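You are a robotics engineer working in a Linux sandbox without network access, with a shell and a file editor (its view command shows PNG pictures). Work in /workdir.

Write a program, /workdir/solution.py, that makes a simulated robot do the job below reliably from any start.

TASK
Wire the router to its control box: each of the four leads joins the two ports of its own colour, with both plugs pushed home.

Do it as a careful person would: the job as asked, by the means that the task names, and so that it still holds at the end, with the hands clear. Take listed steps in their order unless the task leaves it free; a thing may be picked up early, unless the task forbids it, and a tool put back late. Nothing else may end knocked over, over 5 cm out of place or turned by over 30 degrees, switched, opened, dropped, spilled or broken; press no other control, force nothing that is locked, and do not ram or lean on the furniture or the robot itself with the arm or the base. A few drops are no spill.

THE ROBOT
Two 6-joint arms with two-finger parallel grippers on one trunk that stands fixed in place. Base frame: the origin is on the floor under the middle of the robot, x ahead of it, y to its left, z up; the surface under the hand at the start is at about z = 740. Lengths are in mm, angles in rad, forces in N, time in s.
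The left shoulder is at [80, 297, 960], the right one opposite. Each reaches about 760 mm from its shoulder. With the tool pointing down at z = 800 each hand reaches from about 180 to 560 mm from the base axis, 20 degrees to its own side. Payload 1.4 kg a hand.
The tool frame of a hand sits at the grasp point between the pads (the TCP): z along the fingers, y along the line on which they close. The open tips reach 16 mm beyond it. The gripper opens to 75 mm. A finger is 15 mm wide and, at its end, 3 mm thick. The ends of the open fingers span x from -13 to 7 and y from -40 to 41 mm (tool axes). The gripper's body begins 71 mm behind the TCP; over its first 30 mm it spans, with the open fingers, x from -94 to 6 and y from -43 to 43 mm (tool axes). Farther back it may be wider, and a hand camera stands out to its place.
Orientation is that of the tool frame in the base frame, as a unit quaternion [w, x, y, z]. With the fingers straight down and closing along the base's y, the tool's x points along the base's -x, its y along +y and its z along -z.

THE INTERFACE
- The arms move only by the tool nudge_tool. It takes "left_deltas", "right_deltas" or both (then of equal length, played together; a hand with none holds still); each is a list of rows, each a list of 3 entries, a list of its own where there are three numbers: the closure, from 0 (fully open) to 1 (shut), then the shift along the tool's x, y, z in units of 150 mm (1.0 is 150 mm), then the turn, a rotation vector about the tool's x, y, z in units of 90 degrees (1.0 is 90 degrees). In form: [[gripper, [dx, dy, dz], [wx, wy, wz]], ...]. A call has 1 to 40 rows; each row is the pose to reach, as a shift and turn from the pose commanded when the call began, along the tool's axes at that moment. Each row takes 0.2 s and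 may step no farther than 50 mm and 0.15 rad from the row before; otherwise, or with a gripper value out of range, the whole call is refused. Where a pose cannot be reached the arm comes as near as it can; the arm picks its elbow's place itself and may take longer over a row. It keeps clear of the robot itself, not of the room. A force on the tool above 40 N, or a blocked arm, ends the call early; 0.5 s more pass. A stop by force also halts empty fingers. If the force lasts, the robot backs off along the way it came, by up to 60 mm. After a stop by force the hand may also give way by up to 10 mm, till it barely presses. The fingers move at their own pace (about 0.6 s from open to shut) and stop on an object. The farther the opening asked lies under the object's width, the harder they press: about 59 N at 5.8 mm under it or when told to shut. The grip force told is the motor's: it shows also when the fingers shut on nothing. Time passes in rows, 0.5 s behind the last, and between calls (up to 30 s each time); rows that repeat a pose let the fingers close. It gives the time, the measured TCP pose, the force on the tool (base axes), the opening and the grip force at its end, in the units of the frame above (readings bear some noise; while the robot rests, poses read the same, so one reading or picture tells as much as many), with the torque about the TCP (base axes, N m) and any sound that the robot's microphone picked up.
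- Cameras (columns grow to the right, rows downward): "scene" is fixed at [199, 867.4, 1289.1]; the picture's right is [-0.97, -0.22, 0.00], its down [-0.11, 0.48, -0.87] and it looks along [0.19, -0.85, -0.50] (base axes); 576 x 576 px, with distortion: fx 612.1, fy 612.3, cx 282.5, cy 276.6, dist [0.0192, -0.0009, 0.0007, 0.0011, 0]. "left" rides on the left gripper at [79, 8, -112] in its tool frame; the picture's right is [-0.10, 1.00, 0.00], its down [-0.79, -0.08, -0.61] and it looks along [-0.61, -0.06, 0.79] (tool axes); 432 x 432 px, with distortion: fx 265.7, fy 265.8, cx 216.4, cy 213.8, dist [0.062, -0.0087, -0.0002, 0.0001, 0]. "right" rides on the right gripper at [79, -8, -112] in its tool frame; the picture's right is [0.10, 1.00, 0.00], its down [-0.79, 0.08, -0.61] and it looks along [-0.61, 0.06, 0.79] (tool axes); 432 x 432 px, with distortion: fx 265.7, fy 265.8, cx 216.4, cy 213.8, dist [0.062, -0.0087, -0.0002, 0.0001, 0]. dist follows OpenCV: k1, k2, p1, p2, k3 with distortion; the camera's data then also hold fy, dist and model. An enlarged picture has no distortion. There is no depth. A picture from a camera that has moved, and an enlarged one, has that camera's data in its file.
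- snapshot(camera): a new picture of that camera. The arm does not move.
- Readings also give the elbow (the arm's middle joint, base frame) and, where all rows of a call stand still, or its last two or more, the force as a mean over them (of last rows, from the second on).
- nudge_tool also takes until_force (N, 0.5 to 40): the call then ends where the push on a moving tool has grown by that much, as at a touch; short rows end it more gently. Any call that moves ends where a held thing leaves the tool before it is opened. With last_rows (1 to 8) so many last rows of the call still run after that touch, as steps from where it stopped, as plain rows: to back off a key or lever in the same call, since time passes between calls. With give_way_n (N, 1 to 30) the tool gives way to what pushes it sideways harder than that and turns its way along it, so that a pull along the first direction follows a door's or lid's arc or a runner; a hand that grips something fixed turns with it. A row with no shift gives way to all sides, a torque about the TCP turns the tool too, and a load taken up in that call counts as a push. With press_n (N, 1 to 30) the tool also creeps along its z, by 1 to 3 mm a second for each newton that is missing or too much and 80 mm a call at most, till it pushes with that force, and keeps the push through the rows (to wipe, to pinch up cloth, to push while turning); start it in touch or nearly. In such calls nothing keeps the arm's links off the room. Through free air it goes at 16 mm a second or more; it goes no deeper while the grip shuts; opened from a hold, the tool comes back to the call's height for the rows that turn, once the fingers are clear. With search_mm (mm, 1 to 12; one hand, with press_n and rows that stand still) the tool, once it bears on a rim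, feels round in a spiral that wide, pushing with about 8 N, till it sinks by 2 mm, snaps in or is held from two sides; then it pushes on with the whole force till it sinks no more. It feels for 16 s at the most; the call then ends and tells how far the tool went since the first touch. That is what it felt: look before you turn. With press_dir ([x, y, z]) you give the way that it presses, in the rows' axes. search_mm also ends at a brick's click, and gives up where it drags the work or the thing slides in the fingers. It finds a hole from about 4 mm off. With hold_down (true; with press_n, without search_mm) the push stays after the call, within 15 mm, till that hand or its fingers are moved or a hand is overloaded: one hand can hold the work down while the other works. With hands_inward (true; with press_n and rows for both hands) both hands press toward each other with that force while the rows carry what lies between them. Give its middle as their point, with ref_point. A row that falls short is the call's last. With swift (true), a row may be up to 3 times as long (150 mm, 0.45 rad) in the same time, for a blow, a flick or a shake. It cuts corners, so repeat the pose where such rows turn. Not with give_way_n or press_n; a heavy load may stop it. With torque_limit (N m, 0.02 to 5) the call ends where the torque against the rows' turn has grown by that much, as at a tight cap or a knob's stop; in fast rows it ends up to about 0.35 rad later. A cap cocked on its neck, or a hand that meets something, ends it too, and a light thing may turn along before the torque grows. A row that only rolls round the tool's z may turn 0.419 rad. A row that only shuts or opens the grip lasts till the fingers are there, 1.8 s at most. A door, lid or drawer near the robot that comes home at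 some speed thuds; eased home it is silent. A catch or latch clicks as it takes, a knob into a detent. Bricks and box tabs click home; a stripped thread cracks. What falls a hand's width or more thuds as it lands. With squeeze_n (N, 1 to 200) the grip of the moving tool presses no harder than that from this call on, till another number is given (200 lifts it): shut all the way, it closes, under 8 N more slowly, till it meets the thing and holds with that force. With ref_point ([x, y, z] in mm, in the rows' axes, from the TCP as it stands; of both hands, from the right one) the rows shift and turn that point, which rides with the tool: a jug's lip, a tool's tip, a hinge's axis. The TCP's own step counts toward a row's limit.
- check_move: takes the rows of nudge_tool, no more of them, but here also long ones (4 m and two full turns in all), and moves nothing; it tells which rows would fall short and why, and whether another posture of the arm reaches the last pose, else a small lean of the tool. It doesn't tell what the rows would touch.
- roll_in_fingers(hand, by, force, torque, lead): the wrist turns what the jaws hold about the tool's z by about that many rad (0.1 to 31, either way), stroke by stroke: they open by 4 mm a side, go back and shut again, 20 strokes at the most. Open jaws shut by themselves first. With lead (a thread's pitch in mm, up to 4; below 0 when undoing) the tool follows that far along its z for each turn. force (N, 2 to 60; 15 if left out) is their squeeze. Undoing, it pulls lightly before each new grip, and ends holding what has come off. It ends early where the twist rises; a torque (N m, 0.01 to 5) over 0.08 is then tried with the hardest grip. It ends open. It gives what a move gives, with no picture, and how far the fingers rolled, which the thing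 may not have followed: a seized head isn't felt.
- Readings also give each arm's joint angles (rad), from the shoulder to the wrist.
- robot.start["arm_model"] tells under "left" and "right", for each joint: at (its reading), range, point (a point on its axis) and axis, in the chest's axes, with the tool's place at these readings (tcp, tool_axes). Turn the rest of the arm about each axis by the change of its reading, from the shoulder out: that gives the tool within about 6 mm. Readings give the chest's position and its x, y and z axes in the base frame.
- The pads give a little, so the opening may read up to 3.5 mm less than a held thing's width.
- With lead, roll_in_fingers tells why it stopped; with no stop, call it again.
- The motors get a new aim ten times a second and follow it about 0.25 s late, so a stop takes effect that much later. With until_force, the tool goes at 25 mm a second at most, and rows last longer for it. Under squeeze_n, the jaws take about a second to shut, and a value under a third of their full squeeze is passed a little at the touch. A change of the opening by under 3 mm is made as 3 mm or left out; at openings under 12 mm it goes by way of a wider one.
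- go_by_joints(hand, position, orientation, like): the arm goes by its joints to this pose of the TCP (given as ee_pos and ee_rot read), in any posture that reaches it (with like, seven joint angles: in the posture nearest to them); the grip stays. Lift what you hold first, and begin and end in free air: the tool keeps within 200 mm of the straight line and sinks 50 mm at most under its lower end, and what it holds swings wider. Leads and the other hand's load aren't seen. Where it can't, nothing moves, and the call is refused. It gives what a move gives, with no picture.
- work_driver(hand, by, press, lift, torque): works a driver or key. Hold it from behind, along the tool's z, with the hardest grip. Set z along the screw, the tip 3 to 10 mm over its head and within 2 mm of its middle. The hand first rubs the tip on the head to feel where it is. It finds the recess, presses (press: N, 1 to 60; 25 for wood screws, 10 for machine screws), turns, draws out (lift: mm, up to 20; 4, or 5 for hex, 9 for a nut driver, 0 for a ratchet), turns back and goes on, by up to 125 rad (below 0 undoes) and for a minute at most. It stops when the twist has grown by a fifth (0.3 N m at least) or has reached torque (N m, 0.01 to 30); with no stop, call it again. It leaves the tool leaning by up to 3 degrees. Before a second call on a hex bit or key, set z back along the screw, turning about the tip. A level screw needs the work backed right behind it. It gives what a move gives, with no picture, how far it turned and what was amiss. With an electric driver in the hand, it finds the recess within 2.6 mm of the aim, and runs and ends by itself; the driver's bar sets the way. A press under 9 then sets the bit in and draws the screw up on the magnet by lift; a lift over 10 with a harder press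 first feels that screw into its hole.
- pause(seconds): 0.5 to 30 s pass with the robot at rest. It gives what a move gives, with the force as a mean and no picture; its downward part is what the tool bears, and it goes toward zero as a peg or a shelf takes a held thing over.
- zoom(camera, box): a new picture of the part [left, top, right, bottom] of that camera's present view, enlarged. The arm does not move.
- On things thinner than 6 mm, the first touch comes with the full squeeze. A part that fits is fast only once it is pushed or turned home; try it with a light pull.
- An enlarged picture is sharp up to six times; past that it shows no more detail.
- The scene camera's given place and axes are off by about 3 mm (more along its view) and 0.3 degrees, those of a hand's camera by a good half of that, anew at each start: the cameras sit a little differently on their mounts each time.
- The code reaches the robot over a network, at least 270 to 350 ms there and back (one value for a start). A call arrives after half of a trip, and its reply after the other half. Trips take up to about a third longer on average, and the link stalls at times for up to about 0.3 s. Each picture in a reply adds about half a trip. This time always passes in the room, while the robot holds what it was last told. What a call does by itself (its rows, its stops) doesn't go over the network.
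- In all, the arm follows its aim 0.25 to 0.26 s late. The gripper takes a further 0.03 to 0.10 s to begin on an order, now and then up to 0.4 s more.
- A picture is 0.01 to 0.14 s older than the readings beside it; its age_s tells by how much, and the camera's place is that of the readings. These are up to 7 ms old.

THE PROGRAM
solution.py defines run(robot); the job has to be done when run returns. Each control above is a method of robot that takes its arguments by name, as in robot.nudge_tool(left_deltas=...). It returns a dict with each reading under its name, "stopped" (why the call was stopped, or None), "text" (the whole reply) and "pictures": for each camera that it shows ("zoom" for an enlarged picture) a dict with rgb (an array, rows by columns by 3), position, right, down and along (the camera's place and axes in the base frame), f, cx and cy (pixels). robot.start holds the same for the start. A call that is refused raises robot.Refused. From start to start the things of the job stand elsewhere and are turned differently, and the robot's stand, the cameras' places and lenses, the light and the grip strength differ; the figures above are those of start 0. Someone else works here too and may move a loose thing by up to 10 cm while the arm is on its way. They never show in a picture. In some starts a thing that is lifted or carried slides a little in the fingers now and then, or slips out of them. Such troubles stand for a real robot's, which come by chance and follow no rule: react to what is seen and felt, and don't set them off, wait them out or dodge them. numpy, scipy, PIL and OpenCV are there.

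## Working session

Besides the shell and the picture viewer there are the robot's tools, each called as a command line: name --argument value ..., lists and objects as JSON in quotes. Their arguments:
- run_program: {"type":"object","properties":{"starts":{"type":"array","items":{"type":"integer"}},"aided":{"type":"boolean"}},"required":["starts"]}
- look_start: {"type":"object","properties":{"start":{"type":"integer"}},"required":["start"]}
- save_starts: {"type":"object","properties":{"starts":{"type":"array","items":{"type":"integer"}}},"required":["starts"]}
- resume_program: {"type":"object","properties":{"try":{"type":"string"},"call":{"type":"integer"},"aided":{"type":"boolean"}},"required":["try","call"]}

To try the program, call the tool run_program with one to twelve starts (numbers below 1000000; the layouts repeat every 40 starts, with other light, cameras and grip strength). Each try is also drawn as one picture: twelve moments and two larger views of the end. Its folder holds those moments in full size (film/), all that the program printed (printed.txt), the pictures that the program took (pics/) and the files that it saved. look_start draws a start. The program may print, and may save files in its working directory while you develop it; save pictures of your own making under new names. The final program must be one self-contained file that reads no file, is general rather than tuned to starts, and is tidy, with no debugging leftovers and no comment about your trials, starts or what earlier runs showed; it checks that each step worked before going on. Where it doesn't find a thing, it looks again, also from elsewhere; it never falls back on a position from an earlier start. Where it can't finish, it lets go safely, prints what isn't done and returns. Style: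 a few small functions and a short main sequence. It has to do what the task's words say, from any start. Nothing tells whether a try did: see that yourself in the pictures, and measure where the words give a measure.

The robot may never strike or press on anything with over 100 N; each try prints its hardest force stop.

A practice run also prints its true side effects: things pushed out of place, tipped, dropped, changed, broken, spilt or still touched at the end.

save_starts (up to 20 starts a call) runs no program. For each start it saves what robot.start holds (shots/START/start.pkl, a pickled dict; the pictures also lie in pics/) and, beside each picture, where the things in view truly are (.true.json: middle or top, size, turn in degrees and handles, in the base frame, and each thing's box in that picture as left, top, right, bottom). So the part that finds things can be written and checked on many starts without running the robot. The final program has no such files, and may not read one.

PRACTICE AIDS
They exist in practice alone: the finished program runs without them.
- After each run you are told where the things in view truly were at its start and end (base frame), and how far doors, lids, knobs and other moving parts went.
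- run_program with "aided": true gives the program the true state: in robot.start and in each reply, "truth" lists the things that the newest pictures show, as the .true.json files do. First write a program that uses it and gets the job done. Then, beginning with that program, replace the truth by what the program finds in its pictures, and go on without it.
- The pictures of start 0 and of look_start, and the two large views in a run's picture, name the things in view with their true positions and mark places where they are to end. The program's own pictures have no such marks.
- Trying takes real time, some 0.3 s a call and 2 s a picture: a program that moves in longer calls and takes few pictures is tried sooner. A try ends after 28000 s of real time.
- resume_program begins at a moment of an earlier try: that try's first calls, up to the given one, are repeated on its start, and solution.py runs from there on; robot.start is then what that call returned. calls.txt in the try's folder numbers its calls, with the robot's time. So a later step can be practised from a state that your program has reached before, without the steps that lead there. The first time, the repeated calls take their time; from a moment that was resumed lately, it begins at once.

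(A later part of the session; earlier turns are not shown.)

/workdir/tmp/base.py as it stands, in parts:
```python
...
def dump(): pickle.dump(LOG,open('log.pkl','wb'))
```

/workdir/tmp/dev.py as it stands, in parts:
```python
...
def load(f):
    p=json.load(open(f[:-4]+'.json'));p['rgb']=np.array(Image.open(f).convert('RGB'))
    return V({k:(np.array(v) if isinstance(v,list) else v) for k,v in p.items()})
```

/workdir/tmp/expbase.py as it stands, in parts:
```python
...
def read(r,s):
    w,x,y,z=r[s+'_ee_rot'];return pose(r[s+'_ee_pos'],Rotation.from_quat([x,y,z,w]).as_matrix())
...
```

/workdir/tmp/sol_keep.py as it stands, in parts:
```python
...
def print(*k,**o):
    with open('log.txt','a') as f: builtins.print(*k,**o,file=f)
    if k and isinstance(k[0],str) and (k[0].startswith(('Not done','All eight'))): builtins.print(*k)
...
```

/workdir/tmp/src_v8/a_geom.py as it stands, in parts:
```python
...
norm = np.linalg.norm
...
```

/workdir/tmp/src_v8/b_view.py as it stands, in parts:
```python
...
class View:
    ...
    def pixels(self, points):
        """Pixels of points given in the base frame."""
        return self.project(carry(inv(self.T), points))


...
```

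```bash
cd /workdir && for d in runs/032_*; do echo "== $d"; grep -E "box:|force|stop|blocked" $d/log.txt | grep -v "^   force" | cut -c1-200; echo "snaps: $(grep -c snap $d/log.txt)  reseats: $(grep -c '=====' $d/log.txt)"; tail -5 $d/log.txt | grep -E "panel" | cut -c1-160; done
```

```text
== runs/032_start1005
green plug, left box: the plug needs a better place for a firm grasp
179s l STOP [] F [-2.  0.  1.] w 14.9 stopped in row 7 (left hand): the arm was blocked; the commanded pose is now the measured one snap
[32] 179s l tip (14.6 0.3 0.1 | -0.2 -0.2 0.3) 0.48 F [-2.  0.  1.] w 14.9 stopped in row 7 (left hand): the arm was blocked; the commanded pose is now the measured one snap
blue plug, left box: the plug sits badly in the fingers
412s l STOP [] F [-2.  0.  1.] w 16.8 stopped in row 7 (left hand): the arm was blocked; the commanded pose is now the measured one snap
[82] 412s l tip (13.6 0.1 -0.2 | 0.3 0.0 -0.0) 0.47 F [-2.  0.  1.] w 16.8 stopped in row 7 (left hand): the arm was blocked; the commanded pose is now the measured one snap
670s l STOP [] F [-2.  0.  1.] w 15.1 stopped in row 7 (left hand): the arm was blocked; the commanded pose is now the measured one snap
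[139] 670s l tip (10.7 0.2 -0.1 | -0.1 -0.1 0.1) 0.59 F [-2.  0.  1.] w 15.1 stopped in row 7 (left hand): the arm was blocked; the commanded pose is now the measured one snap
720s l STOP [] F [ 1. -2.  2.] w 15.1 stopped in row 1 (left hand): the force on the tool passed its limit at 40 N (the readings are from after the stop); the commanded pose is now the measured one 
720s l shut  F [ 1. -2.  2.] w 15.1 stopped in row 1 (left hand): the force on the tool passed its limit at 40 N (the readings are from after the stop); the commanded pose is now the measured one 
red plug, right box: the plug is not clearly seen in the fingers
995s l STOP [] F [-1. -1.  1.] w 15.1 stopped in row 8 (left hand): the arm was blocked; the commanded pose is now the measured one snap
[202] 995s l tip (10.8 0.3 -0.1 | -0.6 -0.1 -0.1) 0.58 F [-1. -1.  1.] w 15.1 stopped in row 8 (left hand): the arm was blocked; the commanded pose is now the measured one snap
snaps: 13  reseats: 12
[203] yellow 0.77 -0.4; red 0.75 0.7; green 0.59 -0.0; blue 0.70 -0.4; panel blue 0.89 (494.0 256.4 785.0 | 0.0 0.3 1.3)
[204] yellow 0.57 0.2; red 0.75 -0.4; green 0.73 -0.0; blue 0.63 -0.4; panel red 0.89 (485.9 -74.9 785.0 | 0.0 0.9 -0.8)
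== runs/032_start1451
119s l STOP [] F [ 0.  1. -2.] w 17.0 stopped in row 7 (left hand): the arm was blocked; the commanded pose is now the measured one snap
[24] 119s l tip (14.3 -0.2 -0.2 | 0.4 -0.2 -0.1) 0.47 F [ 0.  1. -2.] w 17.0 stopped in row 7 (left hand): the arm was blocked; the commanded pose is now the measured one snap
157s r blocked [ 0.3 -1.2 -4.6 -1.5 -1.5 -0.7] F [-3. -2.  1.] w 36.0  
blue plug, right box: the fingers do not get down beside the plug
blue plug, right box: the box may have stopped the fingers short
358s l STOP [] F [ 0. -2. -1.] w 15.0 stopped in row 7 (left hand): the arm was blocked; the commanded pose is now the measured one snap
358s l tip (15.6 0.2 -0.1 | -0.3 -0.2 0.2) 0.47 F [ 0. -2. -1.] w 15.0 stopped in row 7 (left hand): the arm was blocked; the commanded pose is now the measured one snap
518s l STOP [] F [ 0. -1. -2.] w 15.0 stopped in row 7 (left hand): the arm was blocked; the commanded pose is now the measured one snap
[111] 518s l tip (10.6 -0.0 -0.4 | -0.4 0.6 0.0) 0.59 F [ 0. -1. -2.] w 15.0 stopped in row 7 (left hand): the arm was blocked; the commanded pose is now the measured one snap
679s l STOP [] F [ 1. -0. -1.] w 15.0 stopped in row 7 (left hand): the arm was blocked; the commanded pose is now the measured one snap
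[154] 679s l tip (10.9 0.1 -0.2 | -0.5 0.2 -0.3) 0.56 F [ 1. -0. -1.] w 15.0 stopped in row 7 (left hand): the arm was blocked; the commanded pose is now the measured one snap
snaps: 12  reseats: 10
[171] panel moved False [ 3.3  4.5  1.2  0.1 -0.6  0.3] 0.32
[172] yellow 0.78 -0.3; red 0.74 -0.3; green 0.53 -0.3; blue 0.53 -0.5; panel blue 0.9 (484.9 289.2 785.0 | 0.0 -0.4 -2.3)
[173] yellow 0.56 -0.1; red 0.62 -0.5; green 0.67 0.3; blue 0.47 -0.5; panel red 0.86 (481.6 -17.1 785.0 | -0.0 0.9 0.4)
== runs/032_start2002
blue plug, left box: the plug needs a better place for a firm grasp
174s l STOP [] F [-1. -1.  0.] w 16.9 stopped in row 7 (left hand): the arm was blocked; the commanded pose is now the measured one snap
[27] 174s l tip (13.8 0.2 -0.1 | -1.0 0.1 -0.3) 0.45 F [-1. -1.  0.] w 16.9 stopped in row 7 (left hand): the arm was blocked; the commanded pose is now the measured one snap
349s l STOP [] F [-1. -1.  1.] w 14.9 stopped in row 7 (left hand): the arm was blocked; the commanded pose is now the measured one snap
[70] 349s l tip (15.3 0.2 -0.1 | -0.3 0.2 0.0) 0.46 F [-1. -1.  1.] w 14.9 stopped in row 7 (left hand): the arm was blocked; the commanded pose is now the measured one snap
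568s l blocked [ -6.9  -2.7 -14.4  -2.7   2.7  -0.8] F [-1.  2. -1.] w 30.4  
red plug, right box: the fingers do not get down beside the plug
725s l STOP [] F [-1. -0.  0.] w 14.9 stopped in row 7 (left hand): the arm was blocked; the commanded pose is now the measured one snap
[147] 725s l tip (11.3 0.1 -0.1 | -0.1 -0.6 0.1) 0.56 F [-1. -0.  0.] w 14.9 stopped in row 7 (left hand): the arm was blocked; the commanded pose is now the measured one snap
snaps: 11  reseats: 10
[166] panel moved False [ 3.3 -0.3  1.3  0.1 -0.6 -0.4] 0.3
[167] yellow 0.67 -0.4; red 0.63 -0.3; green 0.41 -0.2; blue 0.57 -0.3; panel blue 0.89 (488.5 246.0 785.0 | 0.0 0.1 -0.3)
[168] yellow 0.66 -0.5; red 0.61 -0.3; green 0.72 0.3; blue 0.55 -0.2; panel red 0.87 (499.6 -83.0 785.0 | 0.0 -0.8 -2.5)
== runs/032_start2044
blue plug, left box: the plug needs a better place for a firm grasp
406s r STOP [] F [-0.  0.  1.] w 14.7 stopped in row 7 (right hand): the arm was blocked; the commanded pose is now the measured one snap
[84] 406s r tip (13.8 0.3 0.3 | 0.8 -0.0 -0.1) 0.58 F [-0.  0.  1.] w 14.7 stopped in row 7 (right hand): the arm was blocked; the commanded pose is now the measured one snap
751s r STOP [] F [-1.  2. -1.] w 15.0 stopped in row 7 (right hand): the arm was blocked; the commanded pose is now the measured one snap
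751s r tip (9.6 0.3 0.4 | 0.2 -0.1 0.1) 0.39 F [-1.  2. -1.] w 15.0 stopped in row 7 (right hand): the arm was blocked; the commanded pose is now the measured one snap
snaps: 10  reseats: 9
[171] panel moved False [-1.9  1.5 -1.3  0.1  0.4  0.2] 0.39
[172] yellow 0.85 0.1; red 0.66 -0.2; green 0.68 0.0; blue 0.59 -0.2; panel blue 0.89 (542.2 162.9 785.0 | 0.0 0.3 3.0)
[173] yellow 0.62 0.1; red 0.64 0.2; green 0.76 0.1; blue 0.53 -0.2; panel red 0.89 (538.4 -185.4 785.0 | -0.0 -0.3 -3.6)
== runs/032_start2088
blue plug, left box: the plug needs a better place for a firm grasp
165s l STOP [] F [ 0. -1. -0.] w 16.8 stopped in row 7 (left hand): the arm was blocked; the commanded pose is now the measured one snap
[31] 165s l tip (13.8 -0.0 -0.3 | -0.2 -0.2 -0.1) 0.47 F [ 0. -1. -0.] w 16.8 stopped in row 7 (left hand): the arm was blocked; the commanded pose is now the measured one snap
328s l STOP [] F [-0. -2.  1.] w 14.8 stopped in row 7 (left hand): the arm was blocked; the commanded pose is now the measured one snap
328s l tip (15.7 0.2 -0.3 | -0.4 -0.0 0.1) 0.50 F [-0. -2.  1.] w 14.8 stopped in row 7 (left hand): the arm was blocked; the commanded pose is now the measured one snap
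410s r STOP [] F [-1.  2. -0.] w 15.2 stopped in row 7 (right hand): the arm was blocked; the commanded pose is now the measured one snap
[87] 410s r tip (15.1 0.2 -0.2 | 0.4 -0.1 -0.1) 0.55 F [-1.  2. -0.] w 15.2 stopped in row 7 (right hand): the arm was blocked; the commanded pose is now the measured one snap
494s l STOP [] F [-1. -2. -1.] w 14.8 stopped in row 7 (left hand): the arm was blocked; the commanded pose is now the measured one snap
[106] 494s l tip (11.4 0.1 -0.2 | 0.0 -0.6 0.0) 0.58 F [-1. -2. -1.] w 14.8 stopped in row 7 (left hand): the arm was blocked; the commanded pose is now the measured one snap
659s l STOP [] F [-1. -2. -0.] w 14.8 stopped in row 7 (left hand): the arm was blocked; the commanded pose is now the measured one snap
659s l tip (10.6 0.2 -0.1 | 0.1 0.3 0.0) 0.56 F [-1. -2. -0.] w 14.8 stopped in row 7 (left hand): the arm was blocked; the commanded pose is now the measured one snap
731s r STOP [] F [-1.  1. -0.] w 14.8 stopped in row 7 (right hand): the arm was blocked; the commanded pose is now the measured one snap
[159] 731s r tip (10.6 0.2 -0.2 | -0.1 0.5 -0.1) 0.40 F [-1.  1. -0.] w 14.8 stopped in row 7 (right hand): the arm was blocked; the commanded pose is now the measured one snap
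snaps: 14  reseats: 9
[160] yellow 0.77 0.1; red 0.67 -0.2; green 0.63 0.3; blue 0.62 -0.4; panel blue 0.9 (484.8 193.0 785.0 | -0.0 -0.1 -0.9)
[161] yellow 0.63 0.1; red 0.79 -0.2; green 0.73 -0.0; blue 0.76 -0.5; panel red 0.89 (483.5 -123.3 785.0 | -0.0 0.3 -1.2)
== runs/032_start2130
blue plug, left box: the plug needs a better place for a firm grasp
snaps: 8  reseats: 9
[174] panel moved False [ 2.7 -0.3  1.7  0.2 -0.5 -0.1] 0.45
[175] yellow 0.70 -0.1; red 0.69 -0.2; green 0.62 0.2; blue 0.56 -0.4; panel blue 0.89 (544.5 257.9 785.0 | 0.0 0.8 1.4)
[176] yellow 0.50 0.3; red 0.69 -0.3; green 0.67 -0.4; blue 0.67 0.7; panel red 0.89 (540.3 -80.8 785.0 | -0.0 1.0 -1.1)
== runs/032_start2174
124s l STOP [] F [ 0. -0.  1.] w 16.7 stopped in row 4 (left hand): the arm was blocked (hand on something outside); the commanded pose is now the measured one 
124s l tip (11.1 -0.0 -0.7 | 0.3 0.4 -0.2) 0.44 F [ 0. -0.  1.] w 16.7 stopped in row 4 (left hand): the arm was blocked (hand on something outside); the commanded pose is now the measured one 
128s l STOP [] F [ 2.  1. -1.] w 16.7 stopped in row 12 (left hand): the arm was blocked (hand on something outside); the commanded pose is now the measured one 
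[27] 128s l tip (11.1 -0.0 -0.5 | 0.3 0.3 -0.4) 0.47 F [ 2.  1. -1.] w 16.7 stopped in row 12 (left hand): the arm was blocked (hand on something outside); the commanded pose is now the measured one 
132s l STOP [] F [ 5.  0. -2.] w 16.7 stopped in row 11 (left hand): the arm was blocked (hand on something outside); the commanded pose is now the measured one 
[28] 132s l tip (11.2 -0.0 -0.6 | 0.4 0.4 -0.5) 0.45 F [ 5.  0. -2.] w 16.7 stopped in row 11 (left hand): the arm was blocked (hand on something outside); the commanded pose is now the measured one 
blue plug, left box: the plug does not go home
171s l STOP [] F [-0. -1.  0.] w 17.1 stopped in row 7 (left hand): the arm was blocked; the commanded pose is now the measured one snap
[36] 171s l tip (13.2 -0.0 -0.1 | 0.5 -0.7 0.0) 0.45 F [-0. -1.  0.] w 17.1 stopped in row 7 (left hand): the arm was blocked; the commanded pose is now the measured one snap
346s l STOP [] F [-1. -1.  1.] w 15.2 stopped in row 7 (left hand): the arm was blocked; the commanded pose is now the measured one snap
346s l tip (14.5 -0.1 0.2 | -0.2 -0.2 0.1) 0.48 F [-1. -1.  1.] w 15.2 stopped in row 7 (left hand): the arm was blocked; the commanded pose is now the measured one snap
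673s l STOP [] F [ 1. -0.  1.] w 15.2 stopped in row 7 (left hand): the arm was blocked; the commanded pose is now the measured one snap
[159] 673s l tip (10.6 -0.0 -1.2 | -0.9 0.8 -0.5) 0.56 F [ 1. -0.  1.] w 15.2 stopped in row 7 (left hand): the arm was blocked; the commanded pose is now the measured one snap
snaps: 11  reseats: 9
[177] panel moved False [ 3.3 -1.9  1.7 -0.3 -0.6 -0.2] 0.44
[178] yellow 0.73 -0.1; red 0.62 -0.3; green 0.44 -0.2; blue 0.59 0.5; panel blue 0.88 (540.9 295.6 785.0 | -0.0 0.4 0.2)
[179] yellow 0.71 -0.2; red 0.70 -0.1; green 0.70 0.2; blue 0.66 0.5; panel red 0.88 (534.7 3.3 785.0 | -0.0 0.0 2.8)
== runs/032_start2219
360s l blocked [-3.2 -2.7 -8.6 -1.1  1.  -0.5] F [-7.  9. 10.] w 24.1  
green plug, right box: the fingers do not get down beside the plug
406s l STOP [] F [-2.  1.  2.] w 23.0 stopped in row 3 (left hand): the force on the tool passed its limit at 40 N (the readings are from after the stop); the commanded pose is now the measured one 
green plug, right box: the plug is not clearly seen in the fingers
yellow plug, right box: the plug needs a better place for a firm grasp
snaps: 8  reseats: 11
[184] panel moved False [ 2.7 -1.3  1.7 -0.1 -0.7  0.2] 0.41
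[185] yellow 0.61 -0.5; red 0.49 -0.6; green 0.51 -0.2; blue 0.63 -0.1; panel blue 0.89 (491.0 249.3 785.0 | -0.0 0.8 0.2)
[186] yellow 0.50 -1.2; red 0.52 -0.5; green 0.72 0.2; blue 0.77 0.4; panel red 0.89 (484.1 -70.8 785.0 | 0.0 -0.5 -2.0)
== runs/032_start2260
blue plug, left box: the plug needs a better place for a firm grasp
172s l STOP [] F [-0.  1. -1.] w 17.0 stopped in row 7 (left hand): the arm was blocked; the commanded pose is now the measured one snap
[27] 172s l tip (13.5 0.2 -0.0 | 0.2 -0.4 -0.1) 0.44 F [-0.  1. -1.] w 17.0 stopped in row 7 (left hand): the arm was blocked; the commanded pose is now the measured one snap
341s l STOP [] F [-2. -2. -1.] w 15.0 stopped in row 7 (left hand): the arm was blocked; the commanded pose is now the measured one snap
341s l tip (14.3 0.2 -0.1 | -0.2 0.9 -0.6) 0.48 F [-2. -2. -1.] w 15.0 stopped in row 7 (left hand): the arm was blocked; the commanded pose is now the measured one snap
508s l STOP [] F [-2.  1.  0.] w 15.0 stopped in row 7 (left hand): the arm was blocked; the commanded pose is now the measured one snap
508s l tip (10.1 0.3 0.1 | 1.3 -0.0 0.6) 0.55 F [-2.  1.  0.] w 15.0 stopped in row 7 (left hand): the arm was blocked; the commanded pose is now the measured one snap
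669s l STOP [] F [-1. -0. -0.] w 15.0 stopped in row 7 (left hand): the arm was blocked; the commanded pose is now the measured one snap
[141] 669s l tip (10.5 0.2 -0.0 | 0.2 0.6 0.1) 0.53 F [-1. -0. -0.] w 15.0 stopped in row 7 (left hand): the arm was blocked; the commanded pose is now the measured one snap
snaps: 12  reseats: 9
[162] panel moved False [ 2.5  2.6  1.   0.  -0.4  0.3] 0.38
[163] yellow 0.90 0.0; red 0.83 0.2; green 0.65 0.2; blue 0.62 -0.2; panel blue 0.89 (487.4 314.6 785.0 | -0.0 0.0 3.4)
[164] yellow 0.75 -0.0; red 0.72 -0.1; green 0.66 0.1; blue 0.60 0.1; panel red 0.89 (485.4 2.9 785.0 | 0.0 1.0 4.6)
== runs/032_start2306
blue plug, left box: the plug needs a better place for a firm grasp
snaps: 8  reseats: 9
[169] yellow 0.63 -0.4; red 0.65 -0.3; green 0.57 0.3; blue 0.70 -0.3; panel blue 0.88 (494.3 247.2 785.0 | 0.0 0.0 -0.7)
[170] yellow 0.50 -0.5; red 0.57 -0.1; green 0.66 -0.0; blue 0.65 0.5; panel red 0.9 (495.2 -76.4 785.0 | 0.0 1.3 0.4)
== runs/032_start2349
blue plug, right box: the box may have stopped the fingers short
242s r STOP [] F [1. 3. 0.] w 16.9 stopped in row 5 (right hand): the arm was blocked; the commanded pose is now the measured one 
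242s r tip (13.1 0.4 0.0 | 0.6 0.5 0.5) 0.62 F [1. 3. 0.] w 16.9 stopped in row 5 (right hand): the arm was blocked; the commanded pose is now the measured one 
yellow plug, right box: the plug needs a better place for a firm grasp
snaps: 8  reseats: 10
[168] panel moved False [ 3.1 -1.4  1.8 -0.  -0.5 -0.3] 0.48
[169] yellow 0.58 -0.6; red 0.48 -0.3; green 0.48 -0.4; blue 0.52 -0.3; panel blue 0.9 (495.0 249.7 785.0 | 0.0 0.2 -0.0)
[170] yellow 0.49 -1.1; red 0.50 -0.5; green 0.74 0.0; blue 0.67 -0.3; panel red 0.89 (480.5 -71.2 785.0 | 0.0 0.2 -1.4)
== runs/032_start2395
blue plug, left box: the plug is not clearly seen in the fingers
166s l STOP [] F [ 0. -1. -0.] w 16.8 stopped in row 7 (left hand): the arm was blocked; the commanded pose is now the measured one snap
[27] 166s l tip (13.6 0.4 -0.2 | 0.5 -0.0 0.2) 0.49 F [ 0. -1. -0.] w 16.8 stopped in row 7 (left hand): the arm was blocked; the commanded pose is now the measured one snap
336s l STOP [] F [ 0. -2. -0.] w 14.9 stopped in row 7 (left hand): the arm was blocked; the commanded pose is now the measured one snap
336s l tip (14.7 0.2 -0.2 | -0.1 0.1 0.3) 0.51 F [ 0. -2. -0.] w 14.9 stopped in row 7 (left hand): the arm was blocked; the commanded pose is now the measured one snap
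382s l blocked [-2.4 -3.2 -9.1 -2.   2.  -0.3] F [-3.  2.  2.] w 30.7  
green plug, right box: the fingers do not get down beside the plug
540s l STOP [] F [-0. -1. -2.] w 14.9 stopped in row 7 (left hand): the arm was blocked; the commanded pose is now the measured one snap
[107] 540s l tip (11.0 0.1 -0.3 | -0.8 1.0 -0.3) 0.65 F [-0. -1. -2.] w 14.9 stopped in row 7 (left hand): the arm was blocked; the commanded pose is now the measured one snap
706s l STOP [] F [-1. -1. -1.] w 14.9 stopped in row 7 (left hand): the arm was blocked; the commanded pose is now the measured one snap
[146] 706s l tip (10.3 0.1 -0.0 | -0.2 0.6 0.1) 0.60 F [-1. -1. -1.] w 14.9 stopped in row 7 (left hand): the arm was blocked; the commanded pose is now the measured one snap
snaps: 12  reseats: 10
[168] yellow 0.73 -0.0; red 0.63 -0.4; green 0.59 0.1; blue 0.64 -0.3; panel blue 0.9 (488.1 244.3 785.0 | 0.0 0.1 -0.5)
[169] yellow 0.52 -0.4; red 0.63 -0.4; green 0.86 0.2; blue 0.74 -0.3; panel red 0.89 (480.7 -72.3 785.0 | -0.0 0.5 -0.9)
```

```bash
cd /workdir && grep -h "panel moved False" runs/032_*/log.txt | sed 's/.*panel moved False//' | tr -d '[]' | awk '{d=sqrt($1*$1+$2*$2+$3*$3); n++; if(d>5)a++; if(d>8)b++; if(d>12)c++} END{print n,a,b,c}'; grep "panel moved False" runs/032_start1451/log.txt | head -20
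```

```text
220 21 2 
[13] panel moved False [-5.5  1.8  0.2 -0.4 -0.1 -4.4] 0.26
[15] panel moved False [ 2.8  2.  -1.1  0.8  0.3  4.9] 0.37
[16] panel moved False [ 0.1 -3.9 -0.  -0.  -0.   0.1] 0.31
[23] panel moved False [ 2.3 -1.3  3.  -0.2 -0.7 -0.3] 0.45
[45] panel moved False [ 4.1  4.7  1.7  0.4 -0.6  0.5] 0.64
[46] panel moved False [ 3.9  4.4  1.7  0.3 -0.8  0.5] 0.66
[54] panel moved False [ 3.  -2.4  1.4 -0.1 -0.4 -0.5] 0.61
[55] panel moved False [ 2.8 -2.2  1.2 -0.1 -0.3 -0.4] 0.61
[56] panel moved False [ 1.9 -1.3  1.   0.  -0.5 -0.3] 0.61
[65] panel moved False [-0.6  4.7  1.5  0.4  0.1  1.4] 0.41
[70] panel moved False [ 1.7  1.8  2.5  0.3 -0.4  0.2] 0.46
[72] panel moved False [-0.8 -1.3 -2.4 -0.3  0.4 -0.1] 0.47
[82] panel moved False [-1.6  0.1  3.5  0.2 -0.  -0.1] 0.35
[91] panel moved False [ 3.7  5.   2.1  0.3 -0.5  0.6] 0.54
[92] panel moved False [ 3.4  4.6  1.7  0.5 -0.7  0.5] 0.54
[93] panel moved False [ 2.2  2.6  1.6  0.1 -0.4  0.2] 0.55
[102] panel moved False [-1.7  4.6  1.   0.2 -0.3  0.3] 0.41
[109] panel moved False [ 2.1  0.9  2.4  0.2 -0.5  0.1] 0.55
[120] panel moved False [-1.9 -1.1  2.3  0.1  0.1  0.7] 0.25
[133] panel moved False [-2.5 -2.3 -0.2  0.1  0.  -0.2] 0.36
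```

```bash
cd /workdir && for s in 2219 2395 2002; do echo "== $s"; grep -n -B14 -A16 "l blocked" runs/032_start$s/log.txt | cut -c1-190; done
```

```text
== 2219
108-[74] held 0.63 (-0.8 0.1 1.5 | 0.8 0.3 0.3)
109-309s l tip (15.1 0.0 -0.1 | 0.2 0.4 -0.3) 0.51 F [-28.   3.   0.] w 14.8  snap
110-===== green right 7
111-323s l SYNC moved [ 1.1  0.5  3.   0.  -0.1 -0.1] [  0.4  15.3 -21.4  15.8   8.5  -6. ] F [-5. -4. -4.] w 27.9  
112-[75] blue 0.61 -0.1; panel red 0.97 (484.3 -71.2 785.0 | -0.0 -0.8 -2.1)
113-[76] plug green 0.83 (362.2 -173.2 745.8 | 0.1 0.1 -97.5)
114-costs {'left': 11, 'right': 31}
115-[77] plug green 0.9 (369.4 -177.7 748.7 | -0.3 -1.5 -95.2)
116-way 17.0 (0.0 3.8 0.3 | 0.0 0.0 0.0) 24 True
117-[78] plug green 0.85 (369.1 -178.5 750.3 | 0.0 -2.2 -95.0)
118-[79] plug green 0.71 (369.1 -177.7 750.9 | -1.2 -0.4 -95.3)
119-353s l down 17 [ 0.8  2.1  0.1 -1.2  1.6 -0.7] F [1. 1. 3.] w 24.1  
120-355s l down 9 [ 1.4  1.7 -1.4 -1.1  1.3 -0.8] F [-2.  3.  3.] w 24.1  
121-356s l down 0 [-2.7 -2.7 -9.9 -2.   2.1 -0.7] F [-7.  8.  6.] w 24.1  
122:360s l blocked [-3.2 -2.7 -8.6 -1.1  1.  -0.5] F [-7.  9. 10.] w 24.1  
123-green plug, right box: the fingers do not get down beside the plug
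124-===== green right 7
125-[80] blue 0.60 -0.1; panel red 0.97 (484.2 -70.8 785.0 | -0.0 -0.9 -2.0)
126-[81] plug green 0.86 (363.3 -175.3 745.9 | -0.0 0.3 -98.1)
127-costs {'left': 26, 'right': 31}
128-[82] plug green 0.94 (370.8 -181.4 748.0 | -0.1 -1.4 -96.5)
129-way 37.0 (0.0 3.8 0.3 | 0.0 0.0 0.0) 24 True
130-[83] plug green 0.82 (369.8 -180.5 750.5 | -0.6 -1.9 -96.2)
131-[84] plug green 0.73 (373.0 -178.0 750.8 | -1.5 -0.7 -95.9)
132-401s l down 17 [-0.5  0.3 -1.4 -0.9  1.3 -0.2] F [ 1. -2.  3.] w 23.1  
133-403s l down 9 [-0.3  0.5 -1.5 -0.6  1.2 -0.3] F [-0.  2.  4.] w 23.1  
134-404s l down 0 [-0.3  0.7 -9.5 -0.2  1.6 -0.2] F [-7.  6.  7.] w 23.1  
135-406s l STOP [] F [-2.  1.  2.] w 23.0 stopped in row 3 (left hand): the force on the tool passed its limit at 40 N (the readings are from after the stop); the commanded pose is now the m
136-410s l shut  F [-4.  3.  0.] w 15.3  
137-[85] held 0.2 (2.4 0.0 -0.1 | 0.3 4.0 -0.6)
138-420s l put down (394.2 -164.0 748.0 | 0.0 0.0 -98.1) F [ 2. -2.  4.] w 15.3  
== 2395
115-[67] panel moved False [-1.7 -2.  -1.7 -0.2  0.4 -0.4] 0.51
116-336s l tip (14.7 0.2 -0.2 | -0.1 0.1 0.3) 0.51 F [ 0. -2. -0.] w 14.9 stopped in row 7 (left hand): the arm was blocked; the commanded pose is now the measured one snap
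117-===== green right 7
118-[68] blue 0.60 -0.3; panel red 0.97 (479.8 -70.6 785.0 | 0.0 0.5 -0.7)
119-[69] plug green 1.0 (362.2 -163.8 748.3 | -0.8 -0.1 -102.8)
120-costs {'left': 11, 'right': 31}
121-361s r SYNC moved [ 0.9 -1.6  2.9 -0.  -0.2  0.1] [ -8.6   9.6 -12.1   8.9  -9.  -12.9] F [-5.  5. -3.] w 74.9  
122-[70] plug green 0.92 (372.9 -189.2 759.7 | 3.6 -2.3 -103.1)
123-way 1.0 (0.0 0.0 0.3 | 0.0 0.0 0.0) 31 True
124-[71] plug green 0.87 (369.2 -187.3 761.8 | 3.8 -2.6 -102.7)
125-[72] plug green 0.86 (371.5 -185.4 763.2 | 3.8 -2.4 -102.5)
126-376s l down 17 [ 3.5  2.2  4.  -0.2  0.1 -0.4] F [ 7. -8. -2.] w 30.7  
127-378s l down 9 [ 0.8 -0.8  0.  -1.3  1.1 -0.6] F [ 6. -8. -2.] w 30.7  
128-379s l down 0 [-0.4 -2.5 -9.2 -1.5  1.4 -0.9] F [ 3. -5. -1.] w 30.7  
129:382s l blocked [-2.4 -3.2 -9.1 -2.   2.  -0.3] F [-3.  2.  2.] w 30.7  
130-green plug, right box: the fingers do not get down beside the plug
131-===== green right 7
132-[73] blue 0.58 -0.4; panel red 0.97 (479.9 -70.9 785.0 | 0.0 0.5 -0.8)
133-[74] plug green 1.0 (362.4 -164.2 748.0 | -0.6 0.2 -103.3)
134-costs {'left': 26, 'right': 31}
135-413s l SYNC moved [ 2.3 -1.6  1.3 -0.2 -0.2  0. ] [ -0.7  22.8 -17.8   9.4 -17.  -10.7] F [-7.  8. -1.] w 74.9  
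136-[75] plug green 1.0 (374.3 -189.6 761.4 | 3.8 -2.6 -103.5)
137-way 16.0 (-0.5 4.1 0.3 | 0.0 0.0 15.0) 36 True
138-[76] plug green 0.88 (369.9 -186.9 762.9 | 3.6 -1.6 -103.1)
139-[77] plug green 0.86 (368.6 -186.8 763.3 | 3.8 -1.6 -103.1)
140-422s l down 17 [-0.7 -0.7 -1.1  0.3 -0.4 -0.1] F [-6. 10.  2.] w 36.0  
141-423s l down 9 [-1.5 -2.4 -0.8  0.1 -0.3  0.1] F [-6.  6.  2.] w 36.0  
142-425s l down 0 [-2.4 -2.6 -4.7 -0.  -0.2  0.4] F [-4.  4.  2.] w 36.0  
143-428s l shut  F [-7.  8.  2.] w 14.9  
144-[78] held 0.81 (-1.0 0.1 1.3 | 0.3 -0.2 0.3)
145-[79] panel moved True [ 5.8 -0.3 -4.7 -2.2 -3.1  0.6] 0.89
== 2002
172-   force 19
173-[109] panel moved False [ 2.4  0.7  1.7  0.1 -0.6  0.2] 0.57
174-519s l tip (10.9 0.2 -0.2 | -0.2 0.3 0.2) 0.57 F [-29.   2.  -2.] w 14.9  snap
175-===== red right 7
176-[110] green 0.71 0.1; blue 0.51 -0.3; panel red 0.93 (499.6 -82.9 785.0 | -0.0 -0.8 -2.6)
177-[111] plug red 1.0 (295.0 -214.1 744.5 | 0.7 -0.1 -96.8)
178-costs {'left': 11, 'right': 31}
179-[112] plug red 0.91 (287.1 -223.8 752.2 | 0.8 -0.0 -95.6)
180-way 1.0 (0.0 0.0 0.3 | 0.0 0.0 0.0) 31 True
181-[113] plug red 0.85 (286.7 -221.9 756.6 | 0.5 -3.2 -94.8)
182-[114] plug red 0.86 (289.7 -220.5 757.9 | 1.6 -2.9 -94.3)
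183-562s l down 17 [-0.1  0.4 -1.   0.3  1.1  0. ] F [ 4. -8. -2.] w 30.4  
184-563s l down 9 [ 1.2 -0.2 -1.1 -0.6  2.  -0.3] F [ 3. -7. -2.] w 30.4  
185-565s l down 0 [ 2.2 -0.4 -1.8 -2.4  2.8 -1.1] F [ 5. -7. -2.] w 30.4  
186:568s l blocked [ -6.9  -2.7 -14.4  -2.7   2.7  -0.8] F [-1.  2. -1.] w 30.4  
187-red plug, right box: the fingers do not get down beside the plug
188-===== red right 7
189-[115] green 0.68 0.1; blue 0.55 -0.3; panel red 0.93 (499.5 -82.9 785.0 | 0.0 -0.9 -2.5)
190-[116] plug red 1.0 (295.0 -214.2 744.3 | 0.6 -0.0 -96.7)
191-costs {'left': 26, 'right': 31}
192-[117] plug red 0.93 (288.2 -220.2 755.2 | 0.9 -0.3 -95.6)
193-way 16.0 (-0.5 -4.1 0.3 | 0.0 0.0 -15.0) 36 True
194-[118] plug red 0.94 (287.6 -220.4 756.8 | 0.5 -1.3 -95.2)
195-[119] plug red 0.82 (289.4 -218.7 756.4 | 0.8 -0.8 -95.0)
196-610s l down 17 [-0.6 -0.3 -2.   0.2  0.2  0. ] F [ 0. -1.  2.] w 36.0  
197-612s l down 9 [0.2 0.  0.5 0.2 0.2 0. ] F [ 0. -2.  4.] w 36.0  
198-613s l down 0 [ 0.8  0.9  1.3  0.5 -0.1 -0.1] F [-2.  3.  3.] w 36.0  
199-615s l shut  F [-0.  1.  2.] w 15.1  
200-[120] held 0.71 (3.2 -0.1 1.6 | -0.1 -3.1 -0.1)
201-[121] panel moved True [-8.1  3.   7.4 -0.6 -1.4  2.2] 0.84
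202-[122] held 0.76 (2.4 -0.1 1.6 | 0.0 -1.8 -0.5)
```

save_starts --starts '[3000,3001,3002,3003,3004,3005,3006,3007,3008,3009,3010,3011,3012,3013,3014,3015,3016,3017,3018,3019]'

```text
shots/3000: start.pkl, pics/000_scene.true.json, pics/000_right.true.json, pics/000_left.true.json
shots/3001: start.pkl, pics/000_scene.true.json, pics/000_right.true.json, pics/000_left.true.json
shots/3002: start.pkl, pics/000_scene.true.json, pics/000_right.true.json, pics/000_left.true.json
shots/3003: start.pkl, pics/000_scene.true.json, pics/000_right.true.json, pics/000_left.true.json
shots/3004: start.pkl, pics/000_scene.true.json, pics/000_right.true.json, pics/000_left.true.json
shots/3005: start.pkl, pics/000_scene.true.json, pics/000_right.true.json, pics/000_left.true.json
shots/3006: start.pkl, pics/000_scene.true.json, pics/000_right.true.json, pics/000_left.true.json
shots/3007: start.pkl, pics/000_scene.true.json, pics/000_right.true.json, pics/000_left.true.json
shots/3008: start.pkl, pics/000_scene.true.json, pics/000_right.true.json, pics/000_left.true.json
shots/3009: start.pkl, pics/000_scene.true.json, pics/000_right.true.json, pics/000_left.true.json
shots/3010: start.pkl, pics/000_scene.true.json, pics/000_right.true.json, pics/000_left.true.json
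shots/3011: start.pkl, pics/000_scene.true.json, pics/000_right.true.json, pics/000_left.true.json
shots/3012: start.pkl, pics/000_scene.true.json, pics/000_right.true.json, pics/000_left.true.json
shots/3013: start.pkl, pics/000_scene.true.json, pics/000_right.true.json, pics/000_left.true.json
shots/3014: start.pkl, pics/000_scene.true.json, pics/000_right.true.json, pics/000_left.true.json
shots/3015: start.pkl, pics/000_scene.true.json, pics/000_right.true.json, pics/000_left.true.json
shots/3016: start.pkl, pics/000_scene.true.json, pics/000_right.true.json, pics/000_left.true.json
shots/3017: start.pkl, pics/000_scene.true.json, pics/000_right.true.json, pics/000_left.true.json
shots/3018: start.pkl, pics/000_scene.true.json, pics/000_right.true.json, pics/000_left.true.json
shots/3019: start.pkl, pics/000_scene.true.json, pics/000_right.true.json, pics/000_left.true.json
```

```bash
cd /workdir && ls shots | tr '\n' ' ' && ls shots/3000 shots/3000/pics && head -c 1500 shots/3000/pics/000_left.true.json
```

```text
0 1 10 11 12 13 14 15 16 17 18 19 2 20 21 22 23 24 25 26 27 28 29 3 30 3000 3001 3002 3003 3004 3005 3006 3007 3008 3009 3010 3011 3012 3013 3014 3015 3016 3017 3018 3019 31 32 33 34 35 36 37 38 39 4 5 6 7 8 9 shots/3000:
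pics
start.pkl

shots/3000/pics:
000_left.json
000_left.png
000_left.true.json
000_right.json
000_right.png
000_right.true.json
000_scene.json
000_scene.png
000_scene.true.json
{"time_s": 0.0, "things": [{"name": "yellow lead", "centre": [353.0, 66.0, 744.0], "corners": [[347.0, 302.0, 748.0], [347.0, 302.0, 748.0], [347.0, -169.0, 748.0], [347.0, -169.0, 748.0]], "top_z": 748.0, "box": [-5, 106, 257, 136]}, {"name": "yellow plug", "centre": [346.0, 326.0, 748.0], "size": [16.0, 16.0, 54.0], "yaw": 3.0, "tilt": 90, "foot_top_z": [740.0, 756.0], "box": [257, 100, 296, 116]}, {"name": "yellow plug", "centre": [347.0, -193.0, 748.0], "size": [16.0, 16.0, 54.0], "yaw": 178.0, "tilt": 90, "foot_top_z": [740.0, 756.0]}, {"name": "red lead", "centre": [365.0, 166.0, 744.0], "corners": [[348.0, 398.0, 748.0], [348.0, 398.0, 748.0], [373.0, -67.0, 748.0], [373.0, -67.0, 748.0]], "top_z": 748.0, "box": [21, 100, 328, 145]}, {"name": "red plug", "centre": [347.0, 423.0, 748.0], "size": [16.0, 16.0, 54.0], "yaw": 2.0, "tilt": 90, "foot_top_z": [740.0, 756.0], "box": [327, 93, 370, 110]}, {"name": "red plug", "centre": [372.0, -92.0, 748.0], "size": [16.0, 16.0, 54.0], "yaw": 178.0, "tilt": 90, "foot_top_z": [740.0, 756.0], "box": [-4, 136, 24, 149]}, {"name": "green lead", "centre": [412.0, 136.0, 743.0], "corners": [[412.0, 371.0, 748.0], [412.0, 371.0, 748.0], [414.0, -99.0, 748.0], [414.0, -99.0, 748.0]], "top_z": 748.0, "box": [17, 144, 302, 169]}, {"name": "green plug", "centre": [412.0, 398.0, 748.0], "size": [16.0, 16.0, 58.0], "yaw": 0.0, "tilt": 90, "foot_top_z": [740.0, 756.0], "box": [301, 141, 341, 155]}, {"name": "green plug", "centre": [414.0, -12
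```

```bash
cd /workdir && cat > tmp/screen.py <<'EOF'
exec(open('/workdir/tmp/dev.py').read())
import os
def stats(d):
    out={}
    for side in ('left','right'):
        f=d+'/pics/000_%s.png'%side; v=load(f); tr=json.load(open(f[:-4]+'.true.json'))['things']
        A,B=[],[]
        for t in tr:
            b=t.get('box')
            if b and 'lead' not in t['name'] and 'centre' in t and max(b[2]-b[0],b[3]-b[1])<130 and min(b[:2])>0 and max(b[2:])<432:
                p=v.pixels(np.array([t['centre']],float))[0]; q=np.array([b[0]+b[2],b[1]+b[3]])/2
                for L,u in ((A,p),(B,q)):
                    r=np.r_[(u-v.centre)/v.f,1]; L.append(r/norm(r))
        if len(A)>=1:
            c=np.cross(A,B); rv=np.degrees(np.median(c,0))
        else: rv=np.full(3,np.nan)
        g=cv2.cvtColor(v.rgb.astype(np.uint8),cv2.COLOR_RGB2GRAY).astype(np.float32)
        grip=v.rgb[330:400,120:320].reshape(-1,3).mean(0)
        top=v.rgb[:220].reshape(-1,3)
        noise=np.median(abs(g-cv2.medianBlur(g,3)))+np.mean(np.minimum(abs(g-cv2.GaussianBlur(g,(0,0),1)),3))
        sharp=np.percentile(abs(cv2.Laplacian(g,cv2.CV_32F)),99.5)/np.percentile(abs(cv2.Sobel(cv2.GaussianBlur(g,(0,0),2),cv2.CV_32F,1,0)),99.5)
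        out[side]=(rv[0],rv[1],top.mean(),(top.max(1)>250).mean()*100,100*(grip[0]-grip[2])/grip.mean(),100*(2*grip[1]-grip[0]-grip[2])/grip.mean(),noise,sharp,len(A))
    return out
if __name__=='__main__':
    lo,hi=map(int,sys.argv[1:3]); S={}
    if os.path.exists('/workdir/tmp/screen.pkl'): S=pickle.load(open('/workdir/tmp/screen.pkl','rb'))
    for s in range(lo,hi):
        if os.path.exists('/workdir/shots/%d'%s) and s not in S: S[s]=stats('/workdir/shots/%d'%s)
    pickle.dump(S,open('/workdir/tmp/screen.pkl','wb'))
    ks=[(s,side) for s in S if lo<=s<hi for side in S[s]]; M=np.array([S[s][side] for s,side in ks])
    for i,name in enumerate('pitch yaw bright clip warm green noise sharp'.split()):
        o=[k for k in np.argsort(M[:,i]) if np.isfinite(M[k,i])]
        f=lambda k:'%d%s %.1f'%(ks[k][0],ks[k][1][0],M[k,i])
        print(name.ljust(7),'sd %.1f'%np.nanstd(M[:,i]),'| lo',', '.join(map(f,o[:4])),'| hi',', '.join(map(f,o[::-1][:4])))
EOF
python3 tmp/screen.py 0 40; python3 tmp/screen.py 3000 4000; python3 - <<'EOF'
import sys; sys.argv=['x']; __name__='m'
exec(open('/workdir/tmp/screen.py').read())
EOF
```

```text
pitch   sd 1.3 | lo 11l -4.1, 34l -2.8, 32l -2.5, 36l -2.2 | hi 22r 3.1, 15r 2.8, 24r 2.8, 26r 2.4
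yaw     sd 1.7 | lo 25r -4.4, 23l -3.7, 8l -2.9, 28r -2.8 | hi 20r 4.5, 24r 3.4, 38r 3.2, 15l 3.2
bright  sd 17.5 | lo 39r 70.1, 39l 75.6, 22r 78.0, 3l 79.9 | hi 26l 153.3, 29l 146.8, 27r 144.9, 13l 138.1
clip    sd 1.5 | lo 1l 0.0, 2r 0.0, 7l 0.0, 11r 0.0 | hi 30l 9.9, 14r 6.2, 12r 6.2, 3r 3.5
warm    sd 7.9 | lo 34r -26.6, 2r -22.2, 17r -21.7, 36l -21.1 | hi 11r 13.0, 30r 6.1, 4l 5.8, 19l 4.4
green   sd 2.7 | lo 8r -21.2, 18r -19.7, 11r -18.1, 18l -17.5 | hi 24r -4.7, 35l -7.3, 20l -7.7, 6r -8.4
noise   sd 0.7 | lo 10l 1.0, 7r 1.0, 4l 1.0, 32l 1.0 | hi 32r 2.7, 15r 2.7, 19r 2.6, 4r 2.6
sharp   sd 0.2 | lo 7r 0.2, 24r 0.2, 35r 0.2, 13l 0.2 | hi 31r 1.3, 22r 1.2, 25r 1.1, 21r 1.1
pitch   sd 1.2 | lo 3011l -3.9, 3004r -1.4, 3019r -1.3, 3003r -1.2 | hi 3015r 3.0, 3007l 2.2, 3014l 1.9, 3010r 1.7
yaw     sd 1.5 | lo 3008l -3.6, 3011l -1.8, 3002r -1.8, 3009l -1.4 | hi 3007r 3.8, 3015l 3.4, 3017r 3.4, 3011r 2.9
bright  sd 17.2 | lo 3014l 85.2, 3003l 85.9, 3010r 86.4, 3003r 87.3 | hi 3017l 155.5, 3002l 145.5, 3007l 143.7, 3019l 139.4
clip    sd 2.8 | lo 3000l 0.0, 3000r 0.0, 3001l 0.0, 3001r 0.0 | hi 3017l 16.1, 3009r 7.5, 3004l 3.7, 3007l 3.5
warm    sd 7.4 | lo 3019l -25.8, 3002r -24.1, 3012r -21.6, 3004r -21.4 | hi 3005l 5.5, 3014l 4.3, 3014r 0.7, 3015l 0.1
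green   sd 2.5 | lo 3005l -18.1, 3019r -17.9, 3005r -17.8, 3012r -17.6 | hi 3014r -8.9, 3017l -9.3, 3013l -9.4, 3001l -10.2
noise   sd 0.7 | lo 3015l 0.9, 3000l 0.9, 3013l 1.0, 3010l 1.0 | hi 3004r 2.6, 3006r 2.6, 3012r 2.6, 3012l 2.6
sharp   sd 0.2 | lo 3003l 0.2, 3019l 0.3, 3007l 0.3, 3009r 0.3 | hi 3011r 1.1, 3019r 1.0, 3017l 1.0, 3006l 1.0
```

save_starts --starts '[1451,3020,3021,3022,3023,3024,3025,3026,3027,3028,3029,3030,3031,3032,3033,3034,3035,3036,3037,3038]'

```text
shots/1451: start.pkl, pics/000_scene.true.json, pics/000_right.true.json, pics/000_left.true.json
shots/3020: start.pkl, pics/000_scene.true.json, pics/000_right.true.json, pics/000_left.true.json
shots/3021: start.pkl, pics/000_scene.true.json, pics/000_right.true.json, pics/000_left.true.json
shots/3022: start.pkl, pics/000_scene.true.json, pics/000_right.true.json, pics/000_left.true.json
shots/3023: start.pkl, pics/000_scene.true.json, pics/000_right.true.json, pics/000_left.true.json
shots/3024: start.pkl, pics/000_scene.true.json, pics/000_right.true.json, pics/000_left.true.json
shots/3025: start.pkl, pics/000_scene.true.json, pics/000_right.true.json, pics/000_left.true.json
shots/3026: start.pkl, pics/000_scene.true.json, pics/000_right.true.json, pics/000_left.true.json
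shots/3027: start.pkl, pics/000_scene.true.json, pics/000_right.true.json, pics/000_left.true.json
shots/3028: start.pkl, pics/000_scene.true.json, pics/000_right.true.json, pics/000_left.true.json
shots/3029: start.pkl, pics/000_scene.true.json, pics/000_right.true.json, pics/000_left.true.json
shots/3030: start.pkl, pics/000_scene.true.json, pics/000_right.true.json, pics/000_left.true.json
shots/3031: start.pkl, pics/000_scene.true.json, pics/000_right.true.json, pics/000_left.true.json
shots/3032: start.pkl, pics/000_scene.true.json, pics/000_right.true.json, pics/000_left.true.json
shots/3033: start.pkl, pics/000_scene.true.json, pics/000_right.true.json, pics/000_left.true.json
shots/3034: start.pkl, pics/000_scene.true.json, pics/000_right.true.json, pics/000_left.true.json
shots/3035: start.pkl, pics/000_scene.true.json, pics/000_right.true.json, pics/000_left.true.json
shots/3036: start.pkl, pics/000_scene.true.json, pics/000_right.true.json, pics/000_left.true.json
shots/3037: start.pkl, pics/000_scene.true.json, pics/000_right.true.json, pics/000_left.true.json
shots/3038: start.pkl, pics/000_scene.true.json, pics/000_right.true.json, pics/000_left.true.json
```

```bash
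cd /workdir; python3 tmp/screen.py 1451 1452 | head -2
```

```text
pitch   sd 2.2 | lo 1451l -3.9, 1451r 0.5 | hi 1451r 0.5, 1451l -3.9
yaw     sd 2.2 | lo 1451l -1.8, 1451r 2.5 | hi 1451r 2.5, 1451l -1.8
```

```bash
cd /workdir && python3 tmp/screen.py 3000 4000
```

```text
pitch   sd 1.3 | lo 3011l -3.9, 3035l -2.3, 3034l -2.3, 3036l -2.2 | hi 3024r 3.4, 3030l 3.2, 3015r 3.0, 3026r 2.7
yaw     sd 1.9 | lo 3025r -4.8, 3008l -3.6, 3023l -3.5, 3027l -3.2 | hi 3020r 4.2, 3007r 3.8, 3024r 3.7, 3038r 3.4
bright  sd 16.6 | lo 3036r 74.2, 3025r 78.9, 3014l 85.2, 3003l 85.9 | hi 3017l 155.5, 3002l 145.5, 3007l 143.7, 3019l 139.4
clip    sd 2.9 | lo 3000l 0.0, 3000r 0.0, 3001l 0.0, 3001r 0.0 | hi 3017l 16.1, 3026r 13.7, 3024r 12.3, 3009r 7.5
warm    sd 7.8 | lo 3019l -25.8, 3002r -24.1, 3021r -23.1, 3012r -21.6 | hi 3032l 10.2, 3025l 9.1, 3028r 5.6, 3005l 5.5
green   sd 2.9 | lo 3020l -21.5, 3021l -19.6, 3023l -18.5, 3026r -18.1 | hi 3027l -7.4, 3037l -8.1, 3036r -8.6, 3014r -8.9
noise   sd 0.7 | lo 3022l 0.9, 3015l 0.9, 3000l 0.9, 3025l 0.9 | hi 3020r 2.6, 3004r 2.6, 3031r 2.6, 3006r 2.6
sharp   sd 0.3 | lo 3003l 0.2, 3019l 0.3, 3026r 0.3, 3007l 0.3 | hi 3029r 1.4, 3035r 1.2, 3032r 1.2, 3034l 1.1
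```

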